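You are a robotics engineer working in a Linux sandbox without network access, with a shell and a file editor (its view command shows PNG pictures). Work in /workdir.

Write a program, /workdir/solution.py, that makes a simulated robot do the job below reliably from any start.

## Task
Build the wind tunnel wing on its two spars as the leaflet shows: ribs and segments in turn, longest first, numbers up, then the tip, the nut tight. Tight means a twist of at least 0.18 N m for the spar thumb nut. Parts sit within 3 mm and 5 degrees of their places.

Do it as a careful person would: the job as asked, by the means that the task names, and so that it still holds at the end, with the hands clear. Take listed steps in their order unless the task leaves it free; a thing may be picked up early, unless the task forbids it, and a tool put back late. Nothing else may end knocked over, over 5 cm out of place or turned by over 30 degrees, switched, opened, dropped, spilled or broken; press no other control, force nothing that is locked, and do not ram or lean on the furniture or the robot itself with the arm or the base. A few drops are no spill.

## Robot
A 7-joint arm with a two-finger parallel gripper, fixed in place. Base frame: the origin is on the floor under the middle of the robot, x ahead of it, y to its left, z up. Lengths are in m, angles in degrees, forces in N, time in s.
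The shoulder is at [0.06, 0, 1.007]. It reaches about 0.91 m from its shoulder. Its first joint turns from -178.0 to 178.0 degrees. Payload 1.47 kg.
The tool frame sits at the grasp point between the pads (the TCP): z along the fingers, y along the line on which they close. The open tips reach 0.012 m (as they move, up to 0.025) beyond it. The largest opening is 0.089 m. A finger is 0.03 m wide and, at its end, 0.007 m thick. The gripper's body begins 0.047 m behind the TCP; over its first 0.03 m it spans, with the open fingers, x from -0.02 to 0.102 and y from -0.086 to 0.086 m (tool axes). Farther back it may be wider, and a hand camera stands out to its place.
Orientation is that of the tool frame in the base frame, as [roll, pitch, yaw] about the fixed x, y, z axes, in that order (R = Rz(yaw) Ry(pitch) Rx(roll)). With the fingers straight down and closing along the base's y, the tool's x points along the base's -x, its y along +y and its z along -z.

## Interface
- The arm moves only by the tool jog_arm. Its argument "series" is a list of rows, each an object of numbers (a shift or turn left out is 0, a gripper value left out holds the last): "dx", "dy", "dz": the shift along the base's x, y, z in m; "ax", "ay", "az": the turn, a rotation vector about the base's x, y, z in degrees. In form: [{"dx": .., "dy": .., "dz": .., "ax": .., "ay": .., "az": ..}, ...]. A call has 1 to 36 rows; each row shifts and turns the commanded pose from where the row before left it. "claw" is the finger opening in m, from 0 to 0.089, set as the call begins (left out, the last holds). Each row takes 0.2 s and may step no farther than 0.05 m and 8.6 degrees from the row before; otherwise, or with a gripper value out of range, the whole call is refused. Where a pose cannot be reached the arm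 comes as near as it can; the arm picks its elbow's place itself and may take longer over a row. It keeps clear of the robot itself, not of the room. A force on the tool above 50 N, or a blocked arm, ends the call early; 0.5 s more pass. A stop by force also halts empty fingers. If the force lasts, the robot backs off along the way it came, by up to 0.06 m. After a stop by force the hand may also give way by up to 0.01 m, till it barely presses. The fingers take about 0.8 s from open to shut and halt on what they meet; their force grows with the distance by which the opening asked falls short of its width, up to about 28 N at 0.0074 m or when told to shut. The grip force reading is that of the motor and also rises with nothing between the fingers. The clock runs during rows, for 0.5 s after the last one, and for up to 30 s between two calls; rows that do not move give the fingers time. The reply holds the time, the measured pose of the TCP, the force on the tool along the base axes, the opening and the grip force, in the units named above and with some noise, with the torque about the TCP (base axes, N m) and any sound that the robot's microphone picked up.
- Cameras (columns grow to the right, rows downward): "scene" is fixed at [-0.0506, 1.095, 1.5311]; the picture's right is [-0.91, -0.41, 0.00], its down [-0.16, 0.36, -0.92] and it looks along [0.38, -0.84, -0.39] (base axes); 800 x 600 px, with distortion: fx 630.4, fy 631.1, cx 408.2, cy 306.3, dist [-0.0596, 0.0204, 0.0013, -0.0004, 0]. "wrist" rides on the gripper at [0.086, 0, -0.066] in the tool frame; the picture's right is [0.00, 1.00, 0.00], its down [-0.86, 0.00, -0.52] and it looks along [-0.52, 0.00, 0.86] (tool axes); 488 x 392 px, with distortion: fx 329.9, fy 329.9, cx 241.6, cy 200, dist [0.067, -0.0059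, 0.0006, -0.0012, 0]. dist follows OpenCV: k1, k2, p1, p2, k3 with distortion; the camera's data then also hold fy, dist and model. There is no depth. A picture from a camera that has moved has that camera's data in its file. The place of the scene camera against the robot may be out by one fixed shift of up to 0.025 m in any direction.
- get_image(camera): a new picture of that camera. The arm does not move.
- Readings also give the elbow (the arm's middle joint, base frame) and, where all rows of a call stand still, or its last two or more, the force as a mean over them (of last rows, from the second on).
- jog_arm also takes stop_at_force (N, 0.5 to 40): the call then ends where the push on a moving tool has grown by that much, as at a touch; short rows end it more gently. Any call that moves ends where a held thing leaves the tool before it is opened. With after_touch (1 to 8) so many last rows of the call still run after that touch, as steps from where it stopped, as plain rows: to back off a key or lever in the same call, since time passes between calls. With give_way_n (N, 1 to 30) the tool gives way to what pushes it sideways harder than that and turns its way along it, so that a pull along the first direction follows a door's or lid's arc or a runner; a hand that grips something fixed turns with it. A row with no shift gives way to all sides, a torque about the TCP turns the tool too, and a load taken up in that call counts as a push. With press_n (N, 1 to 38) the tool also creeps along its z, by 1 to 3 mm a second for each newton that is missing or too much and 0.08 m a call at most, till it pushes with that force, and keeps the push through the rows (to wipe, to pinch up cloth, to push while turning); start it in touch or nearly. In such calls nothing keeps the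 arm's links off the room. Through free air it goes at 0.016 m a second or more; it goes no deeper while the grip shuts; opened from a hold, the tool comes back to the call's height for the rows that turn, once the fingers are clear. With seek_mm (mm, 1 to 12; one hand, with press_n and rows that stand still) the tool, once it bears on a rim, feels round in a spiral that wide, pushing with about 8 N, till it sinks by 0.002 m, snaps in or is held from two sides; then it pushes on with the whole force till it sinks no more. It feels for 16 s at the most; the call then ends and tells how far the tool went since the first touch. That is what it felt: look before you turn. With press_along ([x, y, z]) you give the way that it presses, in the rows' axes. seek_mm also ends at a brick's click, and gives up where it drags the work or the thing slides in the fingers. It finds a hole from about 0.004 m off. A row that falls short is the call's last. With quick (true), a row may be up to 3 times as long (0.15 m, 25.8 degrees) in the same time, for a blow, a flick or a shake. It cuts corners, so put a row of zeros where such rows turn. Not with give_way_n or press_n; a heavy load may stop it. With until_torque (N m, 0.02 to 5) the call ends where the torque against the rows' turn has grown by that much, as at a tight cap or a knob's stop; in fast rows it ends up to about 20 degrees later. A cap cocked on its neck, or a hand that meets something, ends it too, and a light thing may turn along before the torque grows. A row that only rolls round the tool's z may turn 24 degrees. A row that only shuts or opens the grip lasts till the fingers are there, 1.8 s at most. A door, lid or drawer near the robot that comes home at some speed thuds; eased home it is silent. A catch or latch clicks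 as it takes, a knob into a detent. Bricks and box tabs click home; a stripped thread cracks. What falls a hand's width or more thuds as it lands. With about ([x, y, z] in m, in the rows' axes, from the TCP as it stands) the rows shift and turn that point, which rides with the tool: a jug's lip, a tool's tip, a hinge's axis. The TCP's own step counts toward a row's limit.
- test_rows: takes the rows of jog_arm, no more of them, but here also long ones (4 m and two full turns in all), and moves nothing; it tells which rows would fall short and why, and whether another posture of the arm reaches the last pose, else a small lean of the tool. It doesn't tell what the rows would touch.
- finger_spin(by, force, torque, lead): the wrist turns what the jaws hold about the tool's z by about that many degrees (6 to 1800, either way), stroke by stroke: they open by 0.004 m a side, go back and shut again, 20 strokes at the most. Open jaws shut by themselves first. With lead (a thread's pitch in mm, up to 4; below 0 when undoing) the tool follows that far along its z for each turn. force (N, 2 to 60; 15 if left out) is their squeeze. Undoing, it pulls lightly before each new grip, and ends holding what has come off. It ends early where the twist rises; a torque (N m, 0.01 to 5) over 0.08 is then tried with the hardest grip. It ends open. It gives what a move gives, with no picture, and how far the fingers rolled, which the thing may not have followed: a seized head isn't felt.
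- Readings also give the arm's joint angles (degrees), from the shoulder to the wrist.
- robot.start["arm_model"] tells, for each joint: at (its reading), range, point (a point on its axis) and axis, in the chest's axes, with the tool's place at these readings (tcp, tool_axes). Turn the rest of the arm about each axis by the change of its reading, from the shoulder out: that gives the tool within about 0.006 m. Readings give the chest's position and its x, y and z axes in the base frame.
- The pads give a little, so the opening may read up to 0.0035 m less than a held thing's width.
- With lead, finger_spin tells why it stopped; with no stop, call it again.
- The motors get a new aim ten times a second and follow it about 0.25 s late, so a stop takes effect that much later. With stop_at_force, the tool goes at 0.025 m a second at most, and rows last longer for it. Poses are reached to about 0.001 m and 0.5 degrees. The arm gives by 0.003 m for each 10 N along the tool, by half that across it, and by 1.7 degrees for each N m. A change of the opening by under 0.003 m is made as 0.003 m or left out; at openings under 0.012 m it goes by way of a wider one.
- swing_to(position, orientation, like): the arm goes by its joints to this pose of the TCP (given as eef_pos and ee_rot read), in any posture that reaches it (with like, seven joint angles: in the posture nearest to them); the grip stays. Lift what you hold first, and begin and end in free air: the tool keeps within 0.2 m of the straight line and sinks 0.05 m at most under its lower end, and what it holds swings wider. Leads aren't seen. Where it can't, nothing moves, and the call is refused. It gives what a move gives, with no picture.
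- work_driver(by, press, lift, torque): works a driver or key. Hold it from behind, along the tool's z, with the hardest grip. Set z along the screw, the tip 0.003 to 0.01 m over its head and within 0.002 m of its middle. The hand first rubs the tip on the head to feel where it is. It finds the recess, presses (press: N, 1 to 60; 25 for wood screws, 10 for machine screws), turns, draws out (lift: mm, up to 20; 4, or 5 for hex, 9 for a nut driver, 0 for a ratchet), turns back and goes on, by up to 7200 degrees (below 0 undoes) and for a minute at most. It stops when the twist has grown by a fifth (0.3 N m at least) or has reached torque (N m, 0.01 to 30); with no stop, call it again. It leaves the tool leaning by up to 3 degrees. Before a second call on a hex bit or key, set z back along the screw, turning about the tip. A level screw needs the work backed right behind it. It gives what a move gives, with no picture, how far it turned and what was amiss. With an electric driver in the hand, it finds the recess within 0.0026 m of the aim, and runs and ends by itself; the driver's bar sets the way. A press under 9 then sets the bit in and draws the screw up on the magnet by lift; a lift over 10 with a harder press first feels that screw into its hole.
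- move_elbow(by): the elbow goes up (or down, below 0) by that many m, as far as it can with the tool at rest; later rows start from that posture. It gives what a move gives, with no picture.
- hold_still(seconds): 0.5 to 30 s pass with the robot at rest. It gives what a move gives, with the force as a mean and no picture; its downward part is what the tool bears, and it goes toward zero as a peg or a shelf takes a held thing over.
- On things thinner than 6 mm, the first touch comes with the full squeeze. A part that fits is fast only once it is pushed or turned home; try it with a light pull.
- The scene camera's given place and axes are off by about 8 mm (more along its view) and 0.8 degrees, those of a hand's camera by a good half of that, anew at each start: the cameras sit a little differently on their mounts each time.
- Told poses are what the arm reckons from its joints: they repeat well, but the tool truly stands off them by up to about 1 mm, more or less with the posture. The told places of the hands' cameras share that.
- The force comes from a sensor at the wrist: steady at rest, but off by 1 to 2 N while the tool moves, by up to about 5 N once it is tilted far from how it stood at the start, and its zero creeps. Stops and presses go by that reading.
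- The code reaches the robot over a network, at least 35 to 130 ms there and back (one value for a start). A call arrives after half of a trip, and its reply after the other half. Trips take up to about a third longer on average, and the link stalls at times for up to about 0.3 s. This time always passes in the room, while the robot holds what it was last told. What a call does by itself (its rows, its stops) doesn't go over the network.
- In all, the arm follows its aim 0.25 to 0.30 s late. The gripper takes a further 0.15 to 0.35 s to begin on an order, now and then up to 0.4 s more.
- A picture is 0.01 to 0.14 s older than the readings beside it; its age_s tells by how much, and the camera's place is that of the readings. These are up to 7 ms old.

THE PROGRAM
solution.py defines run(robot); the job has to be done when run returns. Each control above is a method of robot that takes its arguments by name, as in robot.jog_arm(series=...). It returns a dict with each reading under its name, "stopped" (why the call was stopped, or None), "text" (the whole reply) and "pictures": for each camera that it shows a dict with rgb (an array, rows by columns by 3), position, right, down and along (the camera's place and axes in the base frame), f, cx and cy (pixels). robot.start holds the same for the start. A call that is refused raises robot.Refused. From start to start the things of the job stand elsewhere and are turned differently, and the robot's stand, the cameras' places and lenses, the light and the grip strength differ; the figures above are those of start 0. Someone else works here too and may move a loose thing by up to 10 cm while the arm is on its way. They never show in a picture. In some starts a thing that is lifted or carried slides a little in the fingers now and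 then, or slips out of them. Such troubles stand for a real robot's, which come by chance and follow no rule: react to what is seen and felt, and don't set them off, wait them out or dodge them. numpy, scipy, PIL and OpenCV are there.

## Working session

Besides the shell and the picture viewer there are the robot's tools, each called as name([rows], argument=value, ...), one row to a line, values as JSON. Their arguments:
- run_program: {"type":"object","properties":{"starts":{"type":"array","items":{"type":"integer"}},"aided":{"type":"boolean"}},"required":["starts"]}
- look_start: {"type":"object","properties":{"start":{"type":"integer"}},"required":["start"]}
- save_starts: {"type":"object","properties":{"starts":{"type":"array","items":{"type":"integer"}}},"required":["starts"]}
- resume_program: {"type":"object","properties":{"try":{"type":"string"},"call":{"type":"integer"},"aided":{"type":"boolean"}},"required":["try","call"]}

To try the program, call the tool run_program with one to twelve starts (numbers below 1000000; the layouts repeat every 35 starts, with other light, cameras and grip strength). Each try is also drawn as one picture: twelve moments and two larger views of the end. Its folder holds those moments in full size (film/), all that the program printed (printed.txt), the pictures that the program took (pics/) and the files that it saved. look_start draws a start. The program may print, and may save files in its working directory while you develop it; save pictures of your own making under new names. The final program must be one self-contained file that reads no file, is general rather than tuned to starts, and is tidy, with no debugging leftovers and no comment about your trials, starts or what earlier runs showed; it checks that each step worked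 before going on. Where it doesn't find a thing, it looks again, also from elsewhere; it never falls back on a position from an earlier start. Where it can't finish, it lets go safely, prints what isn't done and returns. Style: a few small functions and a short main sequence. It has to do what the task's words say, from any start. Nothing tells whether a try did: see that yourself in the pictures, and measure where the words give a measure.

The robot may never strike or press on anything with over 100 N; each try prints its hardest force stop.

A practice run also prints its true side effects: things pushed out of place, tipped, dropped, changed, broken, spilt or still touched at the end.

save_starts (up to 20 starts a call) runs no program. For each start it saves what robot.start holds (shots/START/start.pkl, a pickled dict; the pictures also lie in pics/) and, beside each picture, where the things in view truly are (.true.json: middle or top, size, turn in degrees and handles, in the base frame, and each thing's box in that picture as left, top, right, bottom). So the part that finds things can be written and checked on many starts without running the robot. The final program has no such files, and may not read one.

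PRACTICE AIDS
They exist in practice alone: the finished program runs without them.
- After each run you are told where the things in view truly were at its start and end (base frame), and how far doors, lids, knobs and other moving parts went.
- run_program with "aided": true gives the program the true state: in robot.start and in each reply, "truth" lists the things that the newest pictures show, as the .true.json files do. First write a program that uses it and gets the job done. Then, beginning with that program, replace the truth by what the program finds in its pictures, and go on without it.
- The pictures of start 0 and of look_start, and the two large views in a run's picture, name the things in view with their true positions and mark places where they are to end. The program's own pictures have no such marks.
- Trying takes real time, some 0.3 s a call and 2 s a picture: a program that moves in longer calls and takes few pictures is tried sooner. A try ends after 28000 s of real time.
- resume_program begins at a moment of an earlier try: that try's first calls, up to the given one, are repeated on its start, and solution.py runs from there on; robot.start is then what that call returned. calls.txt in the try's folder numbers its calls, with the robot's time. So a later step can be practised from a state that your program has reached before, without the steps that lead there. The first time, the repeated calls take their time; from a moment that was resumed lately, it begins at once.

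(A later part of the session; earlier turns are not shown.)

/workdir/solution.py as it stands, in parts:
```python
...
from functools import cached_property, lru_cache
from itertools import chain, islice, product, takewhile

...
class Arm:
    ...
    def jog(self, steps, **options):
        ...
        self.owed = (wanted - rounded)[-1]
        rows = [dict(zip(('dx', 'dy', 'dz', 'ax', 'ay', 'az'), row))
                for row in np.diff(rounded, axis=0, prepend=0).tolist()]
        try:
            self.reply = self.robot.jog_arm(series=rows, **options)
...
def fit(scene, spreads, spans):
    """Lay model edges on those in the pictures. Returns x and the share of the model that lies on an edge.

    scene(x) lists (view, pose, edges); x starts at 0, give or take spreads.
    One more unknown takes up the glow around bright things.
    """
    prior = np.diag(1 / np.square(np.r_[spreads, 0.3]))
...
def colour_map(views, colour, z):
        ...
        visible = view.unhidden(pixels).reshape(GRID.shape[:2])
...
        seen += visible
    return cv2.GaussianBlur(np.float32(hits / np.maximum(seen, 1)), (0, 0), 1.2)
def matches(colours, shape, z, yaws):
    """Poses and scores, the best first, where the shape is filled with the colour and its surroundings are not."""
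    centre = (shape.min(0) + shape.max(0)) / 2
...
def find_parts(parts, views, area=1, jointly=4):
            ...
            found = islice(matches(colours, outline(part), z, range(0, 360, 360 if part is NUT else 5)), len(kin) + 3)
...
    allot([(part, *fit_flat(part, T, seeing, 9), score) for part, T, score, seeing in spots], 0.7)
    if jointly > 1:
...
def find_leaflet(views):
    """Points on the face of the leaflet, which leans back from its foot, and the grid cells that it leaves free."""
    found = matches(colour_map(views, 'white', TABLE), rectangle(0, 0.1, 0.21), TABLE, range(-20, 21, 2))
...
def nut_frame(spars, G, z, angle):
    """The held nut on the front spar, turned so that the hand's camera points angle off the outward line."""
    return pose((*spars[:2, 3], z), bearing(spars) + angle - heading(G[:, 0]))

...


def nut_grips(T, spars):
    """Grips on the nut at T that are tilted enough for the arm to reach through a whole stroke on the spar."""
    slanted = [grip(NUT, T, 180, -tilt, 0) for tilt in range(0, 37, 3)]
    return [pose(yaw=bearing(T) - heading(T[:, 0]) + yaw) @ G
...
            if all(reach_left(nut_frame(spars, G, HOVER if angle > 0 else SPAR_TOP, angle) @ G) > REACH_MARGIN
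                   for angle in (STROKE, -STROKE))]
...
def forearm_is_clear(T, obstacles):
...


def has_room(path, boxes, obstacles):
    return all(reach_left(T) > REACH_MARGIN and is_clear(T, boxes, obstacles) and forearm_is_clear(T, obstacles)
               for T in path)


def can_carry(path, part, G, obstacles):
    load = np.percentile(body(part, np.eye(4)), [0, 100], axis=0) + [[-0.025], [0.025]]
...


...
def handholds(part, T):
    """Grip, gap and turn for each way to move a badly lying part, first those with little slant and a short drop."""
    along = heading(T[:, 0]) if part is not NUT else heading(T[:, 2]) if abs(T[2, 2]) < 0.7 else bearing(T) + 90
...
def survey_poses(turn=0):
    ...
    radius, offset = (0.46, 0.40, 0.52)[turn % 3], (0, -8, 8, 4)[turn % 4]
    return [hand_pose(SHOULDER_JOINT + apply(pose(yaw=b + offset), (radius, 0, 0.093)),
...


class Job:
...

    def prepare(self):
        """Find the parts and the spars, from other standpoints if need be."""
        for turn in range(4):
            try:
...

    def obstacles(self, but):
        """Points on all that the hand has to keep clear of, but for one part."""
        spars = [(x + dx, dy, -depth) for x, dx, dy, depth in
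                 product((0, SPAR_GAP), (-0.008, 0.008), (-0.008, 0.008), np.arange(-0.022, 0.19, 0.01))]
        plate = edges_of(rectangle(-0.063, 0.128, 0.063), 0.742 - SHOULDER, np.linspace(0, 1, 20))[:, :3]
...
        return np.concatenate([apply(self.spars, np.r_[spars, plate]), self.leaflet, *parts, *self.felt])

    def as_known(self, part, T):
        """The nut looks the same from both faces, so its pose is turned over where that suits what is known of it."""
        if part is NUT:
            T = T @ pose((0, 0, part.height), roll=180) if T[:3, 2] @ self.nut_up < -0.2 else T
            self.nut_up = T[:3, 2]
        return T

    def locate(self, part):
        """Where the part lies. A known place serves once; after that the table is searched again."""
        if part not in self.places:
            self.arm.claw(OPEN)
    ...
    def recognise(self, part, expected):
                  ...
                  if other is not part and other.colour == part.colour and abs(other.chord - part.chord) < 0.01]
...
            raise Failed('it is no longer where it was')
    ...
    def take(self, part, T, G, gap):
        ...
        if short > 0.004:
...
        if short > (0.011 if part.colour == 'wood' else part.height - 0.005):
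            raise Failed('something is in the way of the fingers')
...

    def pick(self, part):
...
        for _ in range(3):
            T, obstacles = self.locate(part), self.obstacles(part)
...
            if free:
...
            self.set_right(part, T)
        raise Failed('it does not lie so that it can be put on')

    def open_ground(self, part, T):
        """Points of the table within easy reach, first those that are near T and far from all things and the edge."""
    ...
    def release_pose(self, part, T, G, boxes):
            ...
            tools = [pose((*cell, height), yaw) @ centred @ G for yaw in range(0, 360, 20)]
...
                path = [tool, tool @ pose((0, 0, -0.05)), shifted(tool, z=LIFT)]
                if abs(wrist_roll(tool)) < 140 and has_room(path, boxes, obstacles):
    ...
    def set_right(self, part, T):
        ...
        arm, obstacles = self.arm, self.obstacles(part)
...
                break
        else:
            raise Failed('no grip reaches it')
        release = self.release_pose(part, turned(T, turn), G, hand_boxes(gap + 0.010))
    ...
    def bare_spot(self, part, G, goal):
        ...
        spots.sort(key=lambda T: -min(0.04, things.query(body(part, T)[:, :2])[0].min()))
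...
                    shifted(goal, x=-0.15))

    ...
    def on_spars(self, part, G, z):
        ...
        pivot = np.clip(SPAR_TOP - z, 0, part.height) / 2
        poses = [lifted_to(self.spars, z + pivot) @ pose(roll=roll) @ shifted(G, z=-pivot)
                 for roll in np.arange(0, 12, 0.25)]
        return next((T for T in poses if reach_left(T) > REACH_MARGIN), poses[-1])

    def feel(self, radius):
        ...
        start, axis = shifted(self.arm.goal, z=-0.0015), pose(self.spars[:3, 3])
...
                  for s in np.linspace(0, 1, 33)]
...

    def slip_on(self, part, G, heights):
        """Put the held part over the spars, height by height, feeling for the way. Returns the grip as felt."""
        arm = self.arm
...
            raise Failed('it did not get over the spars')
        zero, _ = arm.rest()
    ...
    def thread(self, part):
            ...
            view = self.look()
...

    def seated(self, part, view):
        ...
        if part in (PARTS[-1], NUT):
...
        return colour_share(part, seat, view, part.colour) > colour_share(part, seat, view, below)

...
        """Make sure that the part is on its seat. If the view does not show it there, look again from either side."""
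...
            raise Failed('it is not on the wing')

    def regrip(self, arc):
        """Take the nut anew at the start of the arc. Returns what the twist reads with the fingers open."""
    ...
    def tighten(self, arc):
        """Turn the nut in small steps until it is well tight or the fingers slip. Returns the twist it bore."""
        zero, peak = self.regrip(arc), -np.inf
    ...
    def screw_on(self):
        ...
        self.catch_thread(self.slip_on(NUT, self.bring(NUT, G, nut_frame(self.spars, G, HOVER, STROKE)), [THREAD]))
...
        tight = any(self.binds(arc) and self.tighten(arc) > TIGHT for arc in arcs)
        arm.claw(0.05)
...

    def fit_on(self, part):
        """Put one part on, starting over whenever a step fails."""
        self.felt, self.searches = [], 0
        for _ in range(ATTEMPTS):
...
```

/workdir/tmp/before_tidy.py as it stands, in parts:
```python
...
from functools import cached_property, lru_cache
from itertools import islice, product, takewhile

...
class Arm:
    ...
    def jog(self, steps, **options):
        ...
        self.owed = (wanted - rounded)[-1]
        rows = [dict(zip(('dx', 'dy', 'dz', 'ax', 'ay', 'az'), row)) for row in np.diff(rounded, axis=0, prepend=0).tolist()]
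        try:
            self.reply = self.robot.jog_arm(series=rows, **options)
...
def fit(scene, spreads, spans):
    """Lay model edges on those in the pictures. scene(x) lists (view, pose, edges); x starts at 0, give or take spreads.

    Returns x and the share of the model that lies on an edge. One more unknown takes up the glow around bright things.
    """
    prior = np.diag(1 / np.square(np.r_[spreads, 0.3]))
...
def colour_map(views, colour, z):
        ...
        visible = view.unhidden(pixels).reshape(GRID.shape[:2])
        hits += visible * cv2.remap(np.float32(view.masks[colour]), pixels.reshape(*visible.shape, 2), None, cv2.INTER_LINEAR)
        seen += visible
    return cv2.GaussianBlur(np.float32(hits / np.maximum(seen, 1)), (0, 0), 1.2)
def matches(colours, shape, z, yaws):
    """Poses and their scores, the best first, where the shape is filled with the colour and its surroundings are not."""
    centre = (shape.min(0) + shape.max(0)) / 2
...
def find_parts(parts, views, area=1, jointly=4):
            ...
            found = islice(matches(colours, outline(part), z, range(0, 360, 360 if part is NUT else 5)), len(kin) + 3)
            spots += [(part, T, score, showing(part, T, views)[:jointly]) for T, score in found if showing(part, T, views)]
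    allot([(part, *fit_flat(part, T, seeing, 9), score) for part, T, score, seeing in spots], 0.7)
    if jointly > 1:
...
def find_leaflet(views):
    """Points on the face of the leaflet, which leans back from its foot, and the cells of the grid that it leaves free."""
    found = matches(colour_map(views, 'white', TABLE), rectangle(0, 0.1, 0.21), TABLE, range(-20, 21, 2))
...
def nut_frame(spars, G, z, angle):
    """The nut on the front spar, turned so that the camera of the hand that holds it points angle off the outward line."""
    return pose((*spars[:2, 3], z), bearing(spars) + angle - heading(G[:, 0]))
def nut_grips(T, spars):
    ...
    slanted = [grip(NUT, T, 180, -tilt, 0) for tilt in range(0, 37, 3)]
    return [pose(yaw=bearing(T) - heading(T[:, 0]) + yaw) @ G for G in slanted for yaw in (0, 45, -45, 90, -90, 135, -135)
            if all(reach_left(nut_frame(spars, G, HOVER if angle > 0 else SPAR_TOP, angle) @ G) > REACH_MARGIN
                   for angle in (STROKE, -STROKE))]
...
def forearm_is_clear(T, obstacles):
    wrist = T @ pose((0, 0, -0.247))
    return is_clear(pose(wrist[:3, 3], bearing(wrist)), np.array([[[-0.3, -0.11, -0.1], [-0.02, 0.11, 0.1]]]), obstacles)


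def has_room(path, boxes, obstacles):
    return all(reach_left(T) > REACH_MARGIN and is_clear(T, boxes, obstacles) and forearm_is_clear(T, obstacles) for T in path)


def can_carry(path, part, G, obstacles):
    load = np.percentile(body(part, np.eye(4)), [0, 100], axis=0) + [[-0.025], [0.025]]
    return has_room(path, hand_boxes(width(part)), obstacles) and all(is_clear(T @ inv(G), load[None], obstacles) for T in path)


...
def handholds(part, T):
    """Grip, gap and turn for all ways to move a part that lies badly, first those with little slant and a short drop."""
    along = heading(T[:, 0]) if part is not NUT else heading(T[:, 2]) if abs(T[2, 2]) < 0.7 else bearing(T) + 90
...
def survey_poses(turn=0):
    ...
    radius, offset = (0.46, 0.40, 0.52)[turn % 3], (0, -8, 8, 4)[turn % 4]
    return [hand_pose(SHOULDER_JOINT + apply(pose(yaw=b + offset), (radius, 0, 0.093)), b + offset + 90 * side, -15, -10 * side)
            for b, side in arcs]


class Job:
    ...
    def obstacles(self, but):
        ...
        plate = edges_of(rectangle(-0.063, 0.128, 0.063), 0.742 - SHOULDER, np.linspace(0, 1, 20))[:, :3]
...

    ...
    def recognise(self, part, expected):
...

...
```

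View /workdir/tmp/nv.png

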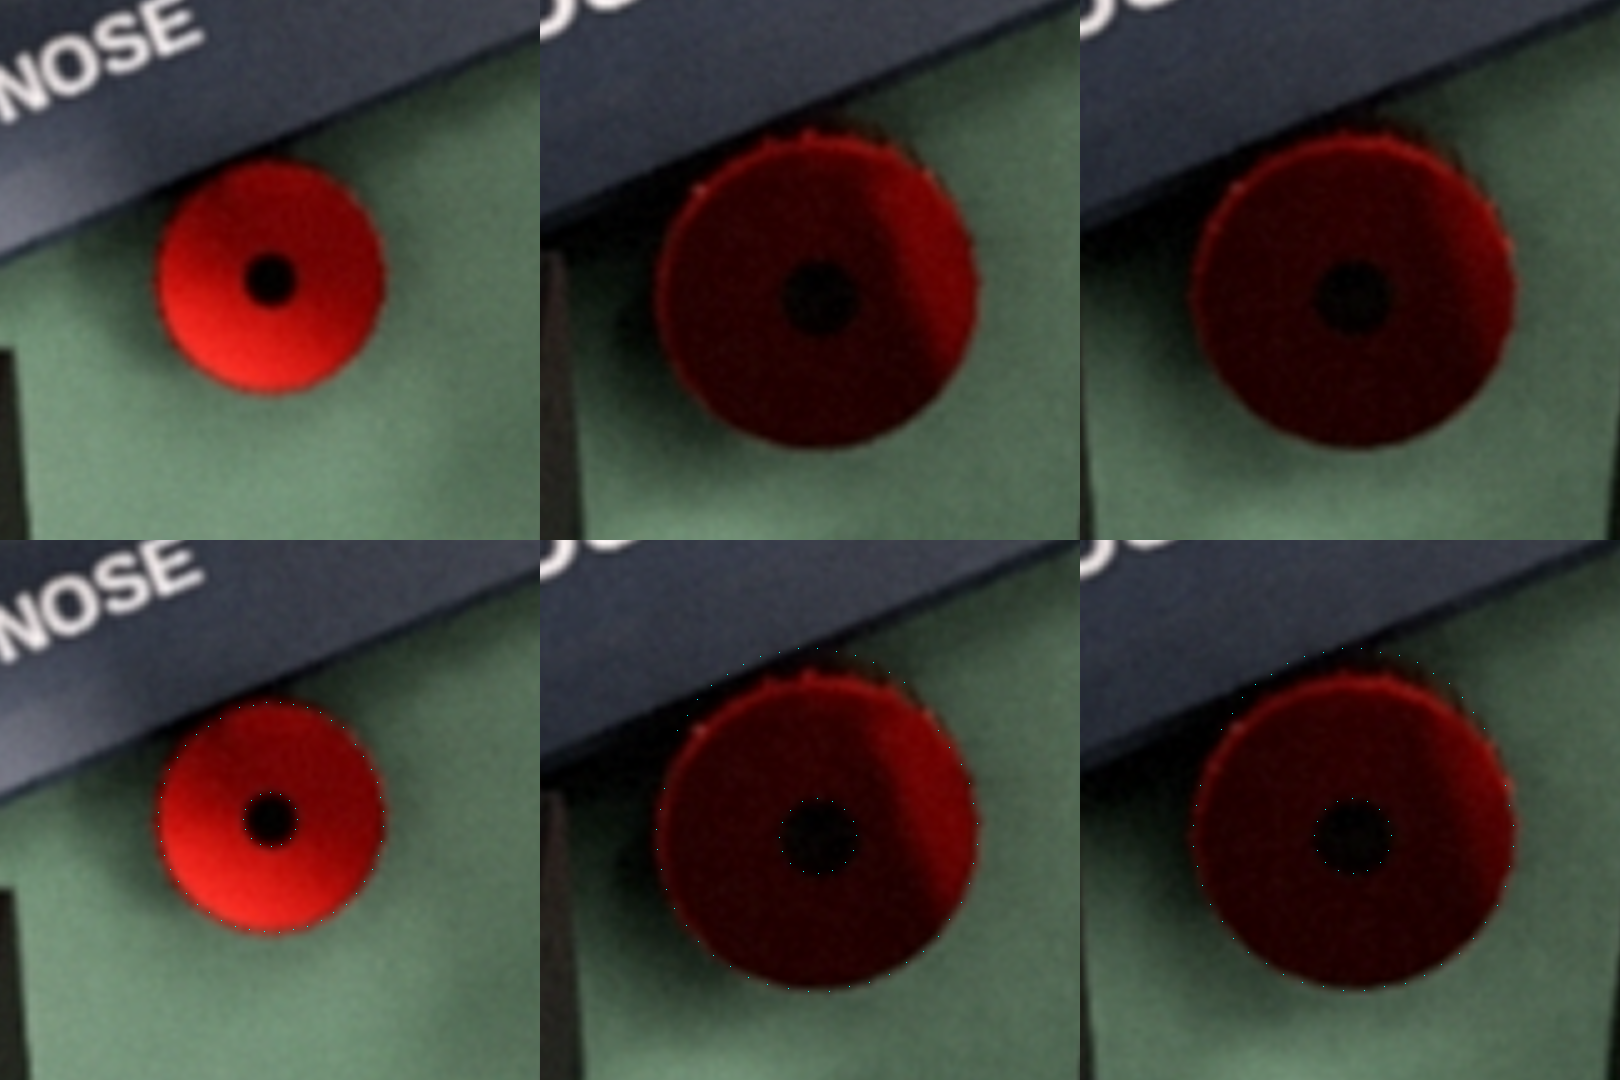

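```bash
cd /workdir/tmp && diff -r ../src ../src_v5 && python3 - <<'P'
from ed import *
# ---- behaviour
sub(E,"        if share < max(rivals + [0.55]):","        if share < 0.45 or share < max(rivals, default=0) - 0.1:")
sub(E,"            return share > 0.45 and abs(T - seat)[2, 3] < 0.003","            return share > 0.45 and -0.005 < (T - seat)[2, 3] < 0.003")
between(E,"    def pick(self, part):","    def open_ground",'''    def pick(self, part):
        """Take the part in a grip that suits the spars, another one after each further search. Returns the grip."""
        for _ in range(3):
            T, obstacles = self.locate(part), self.obstacles(part)
            options = [] if T[2, 2] < 0.85 else nut_grips(T, self.spars) if part is NUT else grips(part, T)
            free = list(islice((G for G in options if self.can_take(T @ G, width(part), obstacles)), self.searches or 1))
            if free:
                self.take(part, T, free[-1], width(part))
                return free[-1]
            self.set_right(part, T)
        raise Failed('it does not lie so that it can be put on')

''')
sub(E,"""        if not self.seated(part, view):
            raise Failed('it is not on the wing')
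""","""        self.confirm(part, view)
""")
sub(E,"""    def regrip(self, arc):""","""    def confirm(self, part, view):
        \"\"\"Make sure that the part is on its seat. If the view does not show it there, look again from either side.\"\"\"
        above = within_reach(shifted(self.arm.goal, z=0.03))
        views = (self.look() for y in (0.03, -0.03) if self.arm.move(above, within_reach(shifted(above, y=y))))
        if not any(self.seated(part, view) for view in chain([view], views)):
            raise Failed('it is not on the wing')

    def regrip(self, arc):""")
sub(E,"""        if not (tight and self.seated(NUT, self.look())):
            raise Failed('it is not down tight on the tip')
""","""        if not tight:
            raise Failed('it does not come tight')
        self.confirm(NUT, self.look())
""")
sub(A,"import islice, product, takewhile","import chain, islice, product, takewhile")
# ---- layout only
sub(B,"""        rows = [dict(zip(('dx', 'dy', 'dz', 'ax', 'ay', 'az'), row)) for row in np.diff(rounded, axis=0, prepend=0).tolist()]
""","""        rows = [dict(zip(('dx', 'dy', 'dz', 'ax', 'ay', 'az'), row))
                for row in np.diff(rounded, axis=0, prepend=0).tolist()]
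""")
sub(C,"""    \"\"\"Lay model edges on those in the pictures. scene(x) lists (view, pose, edges); x starts at 0, give or take spreads.

    Returns x and the share of the model that lies on an edge. One more unknown takes up the glow around bright things.
""","""    \"\"\"Lay model edges on those in the pictures. Returns x and the share of the model that lies on an edge.

    scene(x) lists (view, pose, edges); x starts at 0, give or take spreads.
    One more unknown takes up the glow around bright things.
""")
sub(C,"""        hits += visible * cv2.remap(np.float32(view.masks[colour]), pixels.reshape(*visible.shape, 2), None, cv2.INTER_LINEAR)
""","""        mask = np.float32(view.masks[colour])
        hits += visible * cv2.remap(mask, pixels.reshape(*visible.shape, 2), None, cv2.INTER_LINEAR)
""")
sub(C,"Poses and their scores, the best first, where the shape is filled with the colour and its surroundings are not.","Poses and scores, the best first, where the shape is filled with the colour and its surroundings are not.")
sub(C,"""            spots += [(part, T, score, showing(part, T, views)[:jointly]) for T, score in found if showing(part, T, views)]
""","""            spots += [(part, T, score, seeing[:jointly]) for T, score in found if (seeing := showing(part, T, views))]
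""")
sub(C,"Points on the face of the leaflet, which leans back from its foot, and the cells of the grid that it leaves free.","Points on the face of the leaflet, which leans back from its foot, and the grid cells that it leaves free.")
sub(D,"The nut on the front spar, turned so that the camera of the hand that holds it points angle off the outward line.","The held nut on the front spar, turned so that the hand's camera points angle off the outward line.")
sub(D,"""    return [pose(yaw=bearing(T) - heading(T[:, 0]) + yaw) @ G for G in slanted for yaw in (0, 45, -45, 90, -90, 135, -135)
""","""    return [pose(yaw=bearing(T) - heading(T[:, 0]) + yaw) @ G
            for G, yaw in product(slanted, (0, 45, -45, 90, -90, 135, -135))
""")
sub(D,"""    wrist = T @ pose((0, 0, -0.247))
    return is_clear(pose(wrist[:3, 3], bearing(wrist)), np.array([[[-0.3, -0.11, -0.1], [-0.02, 0.11, 0.1]]]), obstacles)
""","""    wrist, forearm = T @ pose((0, 0, -0.247)), np.array([[[-0.3, -0.11, -0.1], [-0.02, 0.11, 0.1]]])
    return is_clear(pose(wrist[:3, 3], bearing(wrist)), forearm, obstacles)
""")
sub(D,"""is_clear(T, boxes, obstacles) and forearm_is_clear(T, obstacles) for T in path)
""","""is_clear(T, boxes, obstacles) and forearm_is_clear(T, obstacles)
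               for T in path)
""")
sub(D,"""    return has_room(path, hand_boxes(width(part)), obstacles) and all(is_clear(T @ inv(G), load[None], obstacles) for T in path)
""","""    return (has_room(path, hand_boxes(width(part)), obstacles)
            and all(is_clear(T @ inv(G), load[None], obstacles) for T in path))
""")
sub(D,"Grip, gap and turn for all ways to move a part that lies badly, first those with little slant and a short drop.","Grip, gap and turn for each way to move a badly lying part, first those with little slant and a short drop.")
sub(E,"""    return [hand_pose(SHOULDER_JOINT + apply(pose(yaw=b + offset), (radius, 0, 0.093)), b + offset + 90 * side, -15, -10 * side)
            for b, side in arcs]
""","""    return [hand_pose(SHOULDER_JOINT + apply(pose(yaw=b + offset), (radius, 0, 0.093)),
                      b + offset + 90 * side, -15, -10 * side) for b, side in arcs]
""")
sub(E,"""        places = {**self.places, **{part: lifted_to(self.spars, seat_of(part)) for part in PARTS if part not in self.todo}}
        parts = [apply(T, edge_model(part)[0][:, :3]) for part, T in places.items() if part is not but]
""","""        wing = {part: lifted_to(self.spars, seat_of(part)) for part in PARTS if part not in self.todo}
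        parts = [apply(T, edge_model(part)[0][:, :3]) for part, T in (self.places | wing).items() if part is not but]
""")
sub(E,"""            self.felt.append(apply(arm.pose, list(product([0], (-gap / 2 - 0.008, gap / 2 + 0.008), (0.012, 0.018, 0.024)))))
""","""            tips = product([0], (-gap / 2 - 0.008, gap / 2 + 0.008), (0.012, 0.018, 0.024))
            self.felt.append(apply(arm.pose, list(tips)))
""")
sub(E,"""            for tool in sorted(tools, key=lambda tool: abs(tool[:2, 2] @ unit(cell) - 0.15) + abs(wrist_roll(tool)) / 600):
""","""            tools.sort(key=lambda tool: abs(tool[:2, 2] @ unit(cell) - 0.15) + abs(wrist_roll(tool)) / 600)
            for tool in tools:
""")
sub(E,"""        G, gap, turn = next((hold for hold in handholds(part, T) if self.can_take(T @ hold[0], hold[1], obstacles)), [None] * 3)
        if G is None:
            raise""","""        for G, gap, turn in handholds(part, T):
            if self.can_take(T @ G, gap, obstacles):
                break
        else:
            raise""")
sub(E,"""        return next((T for T in spots if can_carry([lifted_to(T, z) @ G for z in np.linspace(0.81, HOVER, 5)], part, G, obstacles)),
""","""        heights = np.linspace(0.81, HOVER, 5)
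        return next((T for T in spots if can_carry([lifted_to(T, z) @ G for z in heights], part, G, obstacles)),
""")
sub(E,"""        poses = [lifted_to(self.spars, z + pivot) @ pose(roll=roll) @ shifted(G, z=-pivot) for roll in np.arange(0, 12, 0.25)]
""","""        poses = [lifted_to(self.spars, z + pivot) @ pose(roll=roll) @ shifted(G, z=-pivot)
                 for roll in np.arange(0, 12, 0.25)]
""")
between(E,"        self.arm.move(*[axis @ pose(radius","\n    def slip_on","""        spiral = [pose(radius * s * np.array([np.cos(19 * s), np.sin(19 * s), 0]), 1200 * radius * np.sin(4 * np.pi * s))
                  for s in np.linspace(0, 1, 33)]
        self.arm.move(*[axis @ T @ inv(axis) @ start for T in spiral], start)
""")
sub(E,"""        hover = self.on_spars(part, G, HOVER)
        if not (arm.move(lifted_to(arm.goal, hover[2, 3]), hover) and arm.move(self.on_spars(part, G, SPAR_TOP + 0.003), step=0.006)):
""","""        hover, close = self.on_spars(part, G, HOVER), self.on_spars(part, G, SPAR_TOP + 0.003)
        if not (arm.move(lifted_to(arm.goal, hover[2, 3]), hover) and arm.move(close, step=0.006)):
""")
sub(E,"Turn the nut in small steps until it is well tight or the fingers begin to slip. Returns the twist it bore.","Turn the nut in small steps until it is well tight or the fingers slip. Returns the twist it bore.")
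between(E,"        arcs = ([nut_frame(","        tight = any","""        arcs = (stroke(self.spars, G, n) for n in range(50))
""")
sub(D,"def nut_grips(T, spars):",'''def stroke(spars, G, n):
    """The tool's poses through stroke n on the nut, following the thread down."""
    turns = np.arange(0, 2 * STROKE + 1, 2.5)
    heights = np.maximum(THREAD - THREAD_PITCH * (2 * STROKE * n + turns) / 360, seat_of(NUT))
    return [nut_frame(spars, G, z, STROKE - turn) @ G for z, turn in zip(heights, turns)]


def nut_grips(T, spars):''')
sub(E,"    def prepare(self):\n","    def prepare(self):\n        \"\"\"Find the parts and the spars, from other standpoints if need be.\"\"\"\n")
sub(E,"    def obstacles(self, but):\n","    def obstacles(self, but):\n        \"\"\"Points on all that the hand has to keep clear of, but for one part.\"\"\"\n")
sub(E,"    def locate(self, part):\n","    def locate(self, part):\n        \"\"\"Where the part lies. A known place serves once; after that the table is searched again.\"\"\"\n")
sub(E,"    def fit_on(self, part):\n","    def fit_on(self, part):\n        \"\"\"Put one part on, starting over whenever a step fails.\"\"\"\n")
sub(E,"                self.screw_on() if part is NUT else self.thread(part)\n","                if part is NUT:\n                    self.screw_on()\n                else:\n                    self.thread(part)\n")
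P
cd .. && awk 'length>120 && !/#DBG/ {print FILENAME":"FNR": "length": "$0}' src/[a-e]_*.py; ./build.sh final && wc -l solution.py && grep -a CHECKPOINT runs/042_start284/log.txt | tr '\n' ' '
```

```text
src/e_job.py:178: 121:             free = list(islice((G for G in options if self.can_take(T @ G, width(part), obstacles)), self.searches or 1))
src/e_job.py:287: 121:         spiral = [pose(radius * s * np.array([np.cos(19 * s), np.sin(19 * s), 0]), 1200 * radius * np.sin(4 * np.pi * s))
1133 solution.py
CHECKPOINT 51 CHECKPOINT 79 CHECKPOINT 108 CHECKPOINT 136 CHECKPOINT 212 CHECKPOINT 240 CHECKPOINT 269 CHECKPOINT 297 CHECKPOINT 329 CHECKPOINT 371 CHECKPOINT 443 CHECKPOINT 471 CHECKPOINT 547 CHECKPOINT 579 CHECKPOINT 607 CHECKPOINT 634 CHECKPOINT 699 CHECKPOINT 957 
```

```bash
cd /workdir/tmp && python3 - <<'P'
from ed import *
sub(E,"""            free = list(islice((G for G in options if self.can_take(T @ G, width(part), obstacles)), self.searches or 1))
            if free:
                self.take(part, T, free[-1], width(part))
                return free[-1]
""","""            free = (G for G in options if self.can_take(T @ G, width(part), obstacles))
            if first := list(islice(free, max(self.searches, 1))):
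                self.take(part, T, first[-1], width(part))
                return first[-1]
""")
sub(E,"""        spiral = [pose(radius * s * np.array([np.cos(19 * s), np.sin(19 * s), 0]), 1200 * radius * np.sin(4 * np.pi * s))
                  for s in np.linspace(0, 1, 33)]
""","""        spiral = [pose(radius * s * np.array([np.cos(19 * s), np.sin(19 * s), 0]),
                       yaw=1200 * radius * np.sin(4 * np.pi * s)) for s in np.linspace(0, 1, 33)]
""")
P
cat > x_conf.py <<'P'

def experiment(robot):
    job = restore(robot, '/workdir/runs/042_start284/ck607.pkl')
    real, pick, n = job.seated, job.pick, [0]
    def seated(part, view):
        n[0] += 1; r = real(part, view); print('look', n[0], part.name, r)
        return r and n[0] % 3 == 0
    def later(part):
        job.searches = max(job.searches, 2); return pick(part)
    job.seated, job.pick = seated, later
    for part in job.todo[:]: job.fit_on(part)
    job.rise()
P
cd .. && ./build.sh dev tmp/x_conf.py
```

```text
(no output)
```

resume_program(try="042_start284", call=607)

```text
start 284: the program ran to its end; ended at 1118 s after 37 calls; force stops 0; side effects: none; picture: runs/043_start284/film.png
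truly, at the start (base frame, m): first wing rib middle [0.421, 0.139, 0.746], turned -4.0 degrees; first wing segment middle [0.448, -0.276, 0.74], turned -3.0 degrees; second wing rib middle [0.43, 0.256, 0.746], turned -4.0 degrees; second wing segment middle [0.527, -0.5, 0.741], turned -176.0 degrees; third wing rib middle [0.409, -0.038, 0.746], turned -4.0 degrees; third wing segment middle [0.442, -0.405, 0.74], turned -3.0 degrees; fourth wing rib middle [0.417, 0.08, 0.746], turned -4.0 degrees; fourth wing segment middle [0.446, -0.576, 0.74], turned -8.0 degrees; fifth wing rib middle [0.405, -0.097, 0.746], turned -4.0 degrees; fifth wing segment middle [0.424, -0.209, 0.741], turned 2.0 degrees; sixth wing rib middle [0.413, 0.021, 0.746], turned -4.0 degrees; sixth wing segment middle [0.601, -0.333, 0.74], turned 115.0 degrees; seventh wing rib middle [0.426, 0.197, 0.746], turned -4.0 degrees; seventh wing segment middle [0.497, -0.346, 0.74], turned 175.0 degrees; wing tip middle [0.406, -0.158, 0.736], turned -6.0 degrees; spar thumb nut middle [0.523, -0.196, 0.737], turned -64.0 degrees
truly, at the end (base frame, m): first wing rib middle [0.601, -0.171, 0.75], turned -90.0 degrees; first wing segment middle [0.601, -0.171, 0.763], turned -90.0 degrees; second wing rib middle [0.6, -0.169, 0.776], turned -91.0 degrees; second wing segment middle [0.601, -0.168, 0.789], turned -90.0 degrees; third wing rib middle [0.601, -0.167, 0.802], turned -91.0 degrees; third wing segment middle [0.601, -0.167, 0.815], turned -89.0 degrees; fourth wing rib middle [0.6, -0.164, 0.828], turned -91.0 degrees; fourth wing segment middle [0.601, -0.164, 0.841], turned -91.0 degrees; fifth wing rib middle [0.601, -0.162, 0.854], turned -91.0 degrees; fifth wing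 segment middle [0.601, -0.163, 0.867], turned -91.0 degrees; sixth wing rib middle [0.6, -0.161, 0.879], turned -91.0 degrees; sixth wing segment middle [0.601, -0.161, 0.892], turned -91.0 degrees; seventh wing rib middle [0.601, -0.159, 0.905], turned -91.0 degrees; seventh wing segment middle [0.601, -0.159, 0.918], turned -91.0 degrees; wing tip middle [0.601, -0.156, 0.935], turned -90.0 degrees; spar thumb nut middle [0.523, -0.196, 0.737], turned -64.0 degrees
look 1 tip True
look 2 tip True
look 3 tip True
Traceback (most recent call last):
  File "solution.py", line 1195, in run
    (globals().get('experiment') or _run)(Spy(robot))
    ~~~~~~~~~~~~~~~~~~~~~~~~~~~~~~~~~~~~~^^^^^^^^^^^^
  File "solution.py", line 1208, in experiment
    for part in job.todo[:]: job.fit_on(part)
                             ~~~~~~~~~~^^^^^^
  File "solution.py", line 1138, in fit_on
    checkpoint(self) #DBG
    ~~~~~~~~~~^^^^^^
  File "solution.py", line 1171, in checkpoint
    pickle.dump((d, job.arm.goal, job.arm.robot.start['arm_model']), open(f'ck{_N[0]}.pkl', 'wb'))
    ~~~~~~~~~~~^^^^^^^^^^^^^^^^^^^^^^^^^^^^^^^^^^^^^^^^^^^^^^^^^^^^^^^^^^^^^^^^^^^^^^^^^^^^^^^^^^^
AttributeError: Can't get local object 'experiment.<locals>.seated'
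```

```bash
cd /workdir && sed -i 's/^def experiment(robot):/def checkpoint(job): pass\ndef experiment(robot):/' tmp/x_conf.py && ./build.sh dev tmp/x_conf.py
```

```text
(no output)
```

resume_program(try="042_start284", call=607)

```text
start 284: the program ran to its end; ended at 1627 s after 330 calls; force stops 0; side effects: none; picture: runs/044_start284/film.png
truly, at the start (base frame, m): first wing rib middle [0.421, 0.139, 0.746], turned -4.0 degrees; first wing segment middle [0.448, -0.276, 0.74], turned -3.0 degrees; second wing rib middle [0.43, 0.256, 0.746], turned -4.0 degrees; second wing segment middle [0.527, -0.5, 0.741], turned -176.0 degrees; third wing rib middle [0.409, -0.038, 0.746], turned -4.0 degrees; third wing segment middle [0.442, -0.405, 0.74], turned -3.0 degrees; fourth wing rib middle [0.417, 0.08, 0.746], turned -4.0 degrees; fourth wing segment middle [0.446, -0.576, 0.74], turned -8.0 degrees; fifth wing rib middle [0.405, -0.097, 0.746], turned -4.0 degrees; fifth wing segment middle [0.424, -0.209, 0.741], turned 2.0 degrees; sixth wing rib middle [0.413, 0.021, 0.746], turned -4.0 degrees; sixth wing segment middle [0.601, -0.333, 0.74], turned 115.0 degrees; seventh wing rib middle [0.426, 0.197, 0.746], turned -4.0 degrees; seventh wing segment middle [0.497, -0.346, 0.74], turned 175.0 degrees; wing tip middle [0.406, -0.158, 0.736], turned -6.0 degrees; spar thumb nut middle [0.523, -0.196, 0.737], turned -64.0 degrees
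truly, at the end (base frame, m): first wing rib middle [0.601, -0.171, 0.75], turned -90.0 degrees; first wing segment middle [0.601, -0.171, 0.763], turned -90.0 degrees; second wing rib middle [0.6, -0.169, 0.776], turned -91.0 degrees; second wing segment middle [0.601, -0.168, 0.789], turned -90.0 degrees; third wing rib middle [0.601, -0.167, 0.802], turned -91.0 degrees; third wing segment middle [0.601, -0.167, 0.815], turned -89.0 degrees; fourth wing rib middle [0.6, -0.164, 0.828], turned -91.0 degrees; fourth wing segment middle [0.601, -0.164, 0.841], turned -91.0 degrees; fifth wing rib middle [0.601, -0.162, 0.854], turned -91.0 degrees; fifth wing segment middle [0.601, -0.162, 0.867], turned -91.0 degrees; sixth wing rib middle [0.6, -0.16, 0.88], turned -91.0 degrees; sixth wing segment middle [0.601, -0.16, 0.893], turned -91.0 degrees; seventh wing rib middle [0.601, -0.158, 0.906], turned -91.0 degrees; seventh wing segment middle [0.601, -0.158, 0.919], turned -91.0 degrees; wing tip middle [0.601, -0.156, 0.935], turned -90.0 degrees; spar thumb nut middle [0.601, -0.135, 0.948], turned -46.0 degrees
look 1 tip True
look 2 tip True
look 3 tip True
look 4 nut True
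look 5 nut True
look 6 nut True
```

```bash
cd /workdir && ./ev.sh $(ls runs | tail -1) | cut -c1-700; python3 tmp/twist.py runs/$(ls runs | tail -1)
```

```text
tip [3 -8 0] -19|s0.72|s0.68|held [-1.1 -0.2 -1.4] [0.5 0.4 -0.5] 0.71|r931 927 0.82|seated -2.6 0.81 1.0 0.0|look 1 tip True|seated -3.1 0.76 1.0 0.0|look 2 tip True|seated -3.2 0.83 1.0 0.0|look 3 tip True
nut [10 -25 -0] -46|s0.9|askew [-1.5 4.3 0.1]|s0.61|held [-0.1 -0.4 -0.9] [-0.4 -0.7 -0.1] 0.74|thread at 946.5 3 1 -1 2 4 -2 6 4 3 1 1 1 -3 2 -1 4 1 -5 1 -2 0 -1 -7 3 -4 -7 0 -4 !893:6: torque grew by amount asked; commanded po 5 -12s -15s -19s -23s 5s 15s 25s 28s 23s 26s 10s|borne 0.3|seated -3.0 0.66 0.35 1.0|look 4 nut True|seated -1.7 0.51 0.59 0.41|look 5 nut True|seated -3.1 0.56 0.53 0.47|look 6 nut True
```

```bash
cd /workdir && sed -i 's/share > 0.45 and -0.005 < (T - seat)/share > 0.45 and -0.006 < (T - seat)/' src/e_job.py && ./build.sh final && rm -rf src_v6 && cp -r src src_v6 && cp solution.py tmp/final_v6.py && grep -c 'DBG\|checkpoint\|log(' solution.py; awk 'length>120' solution.py | wc -l; tail -12 runs/044_start284/calls.txt | cut -c1-250
```

```text
0
0
926 1617.3 s hold_still
927 1618.9 s jog_arm
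928 1620.0 s hold_still
929 1621.1 s hold_still
930 1621.1 s get_image
931 1622.6 s jog_arm
932 1623.7 s hold_still
933 1623.7 s get_image
934 1625.2 s jog_arm
935 1626.3 s hold_still
936 1626.3 s get_image
937 1627.4 s jog_arm
```

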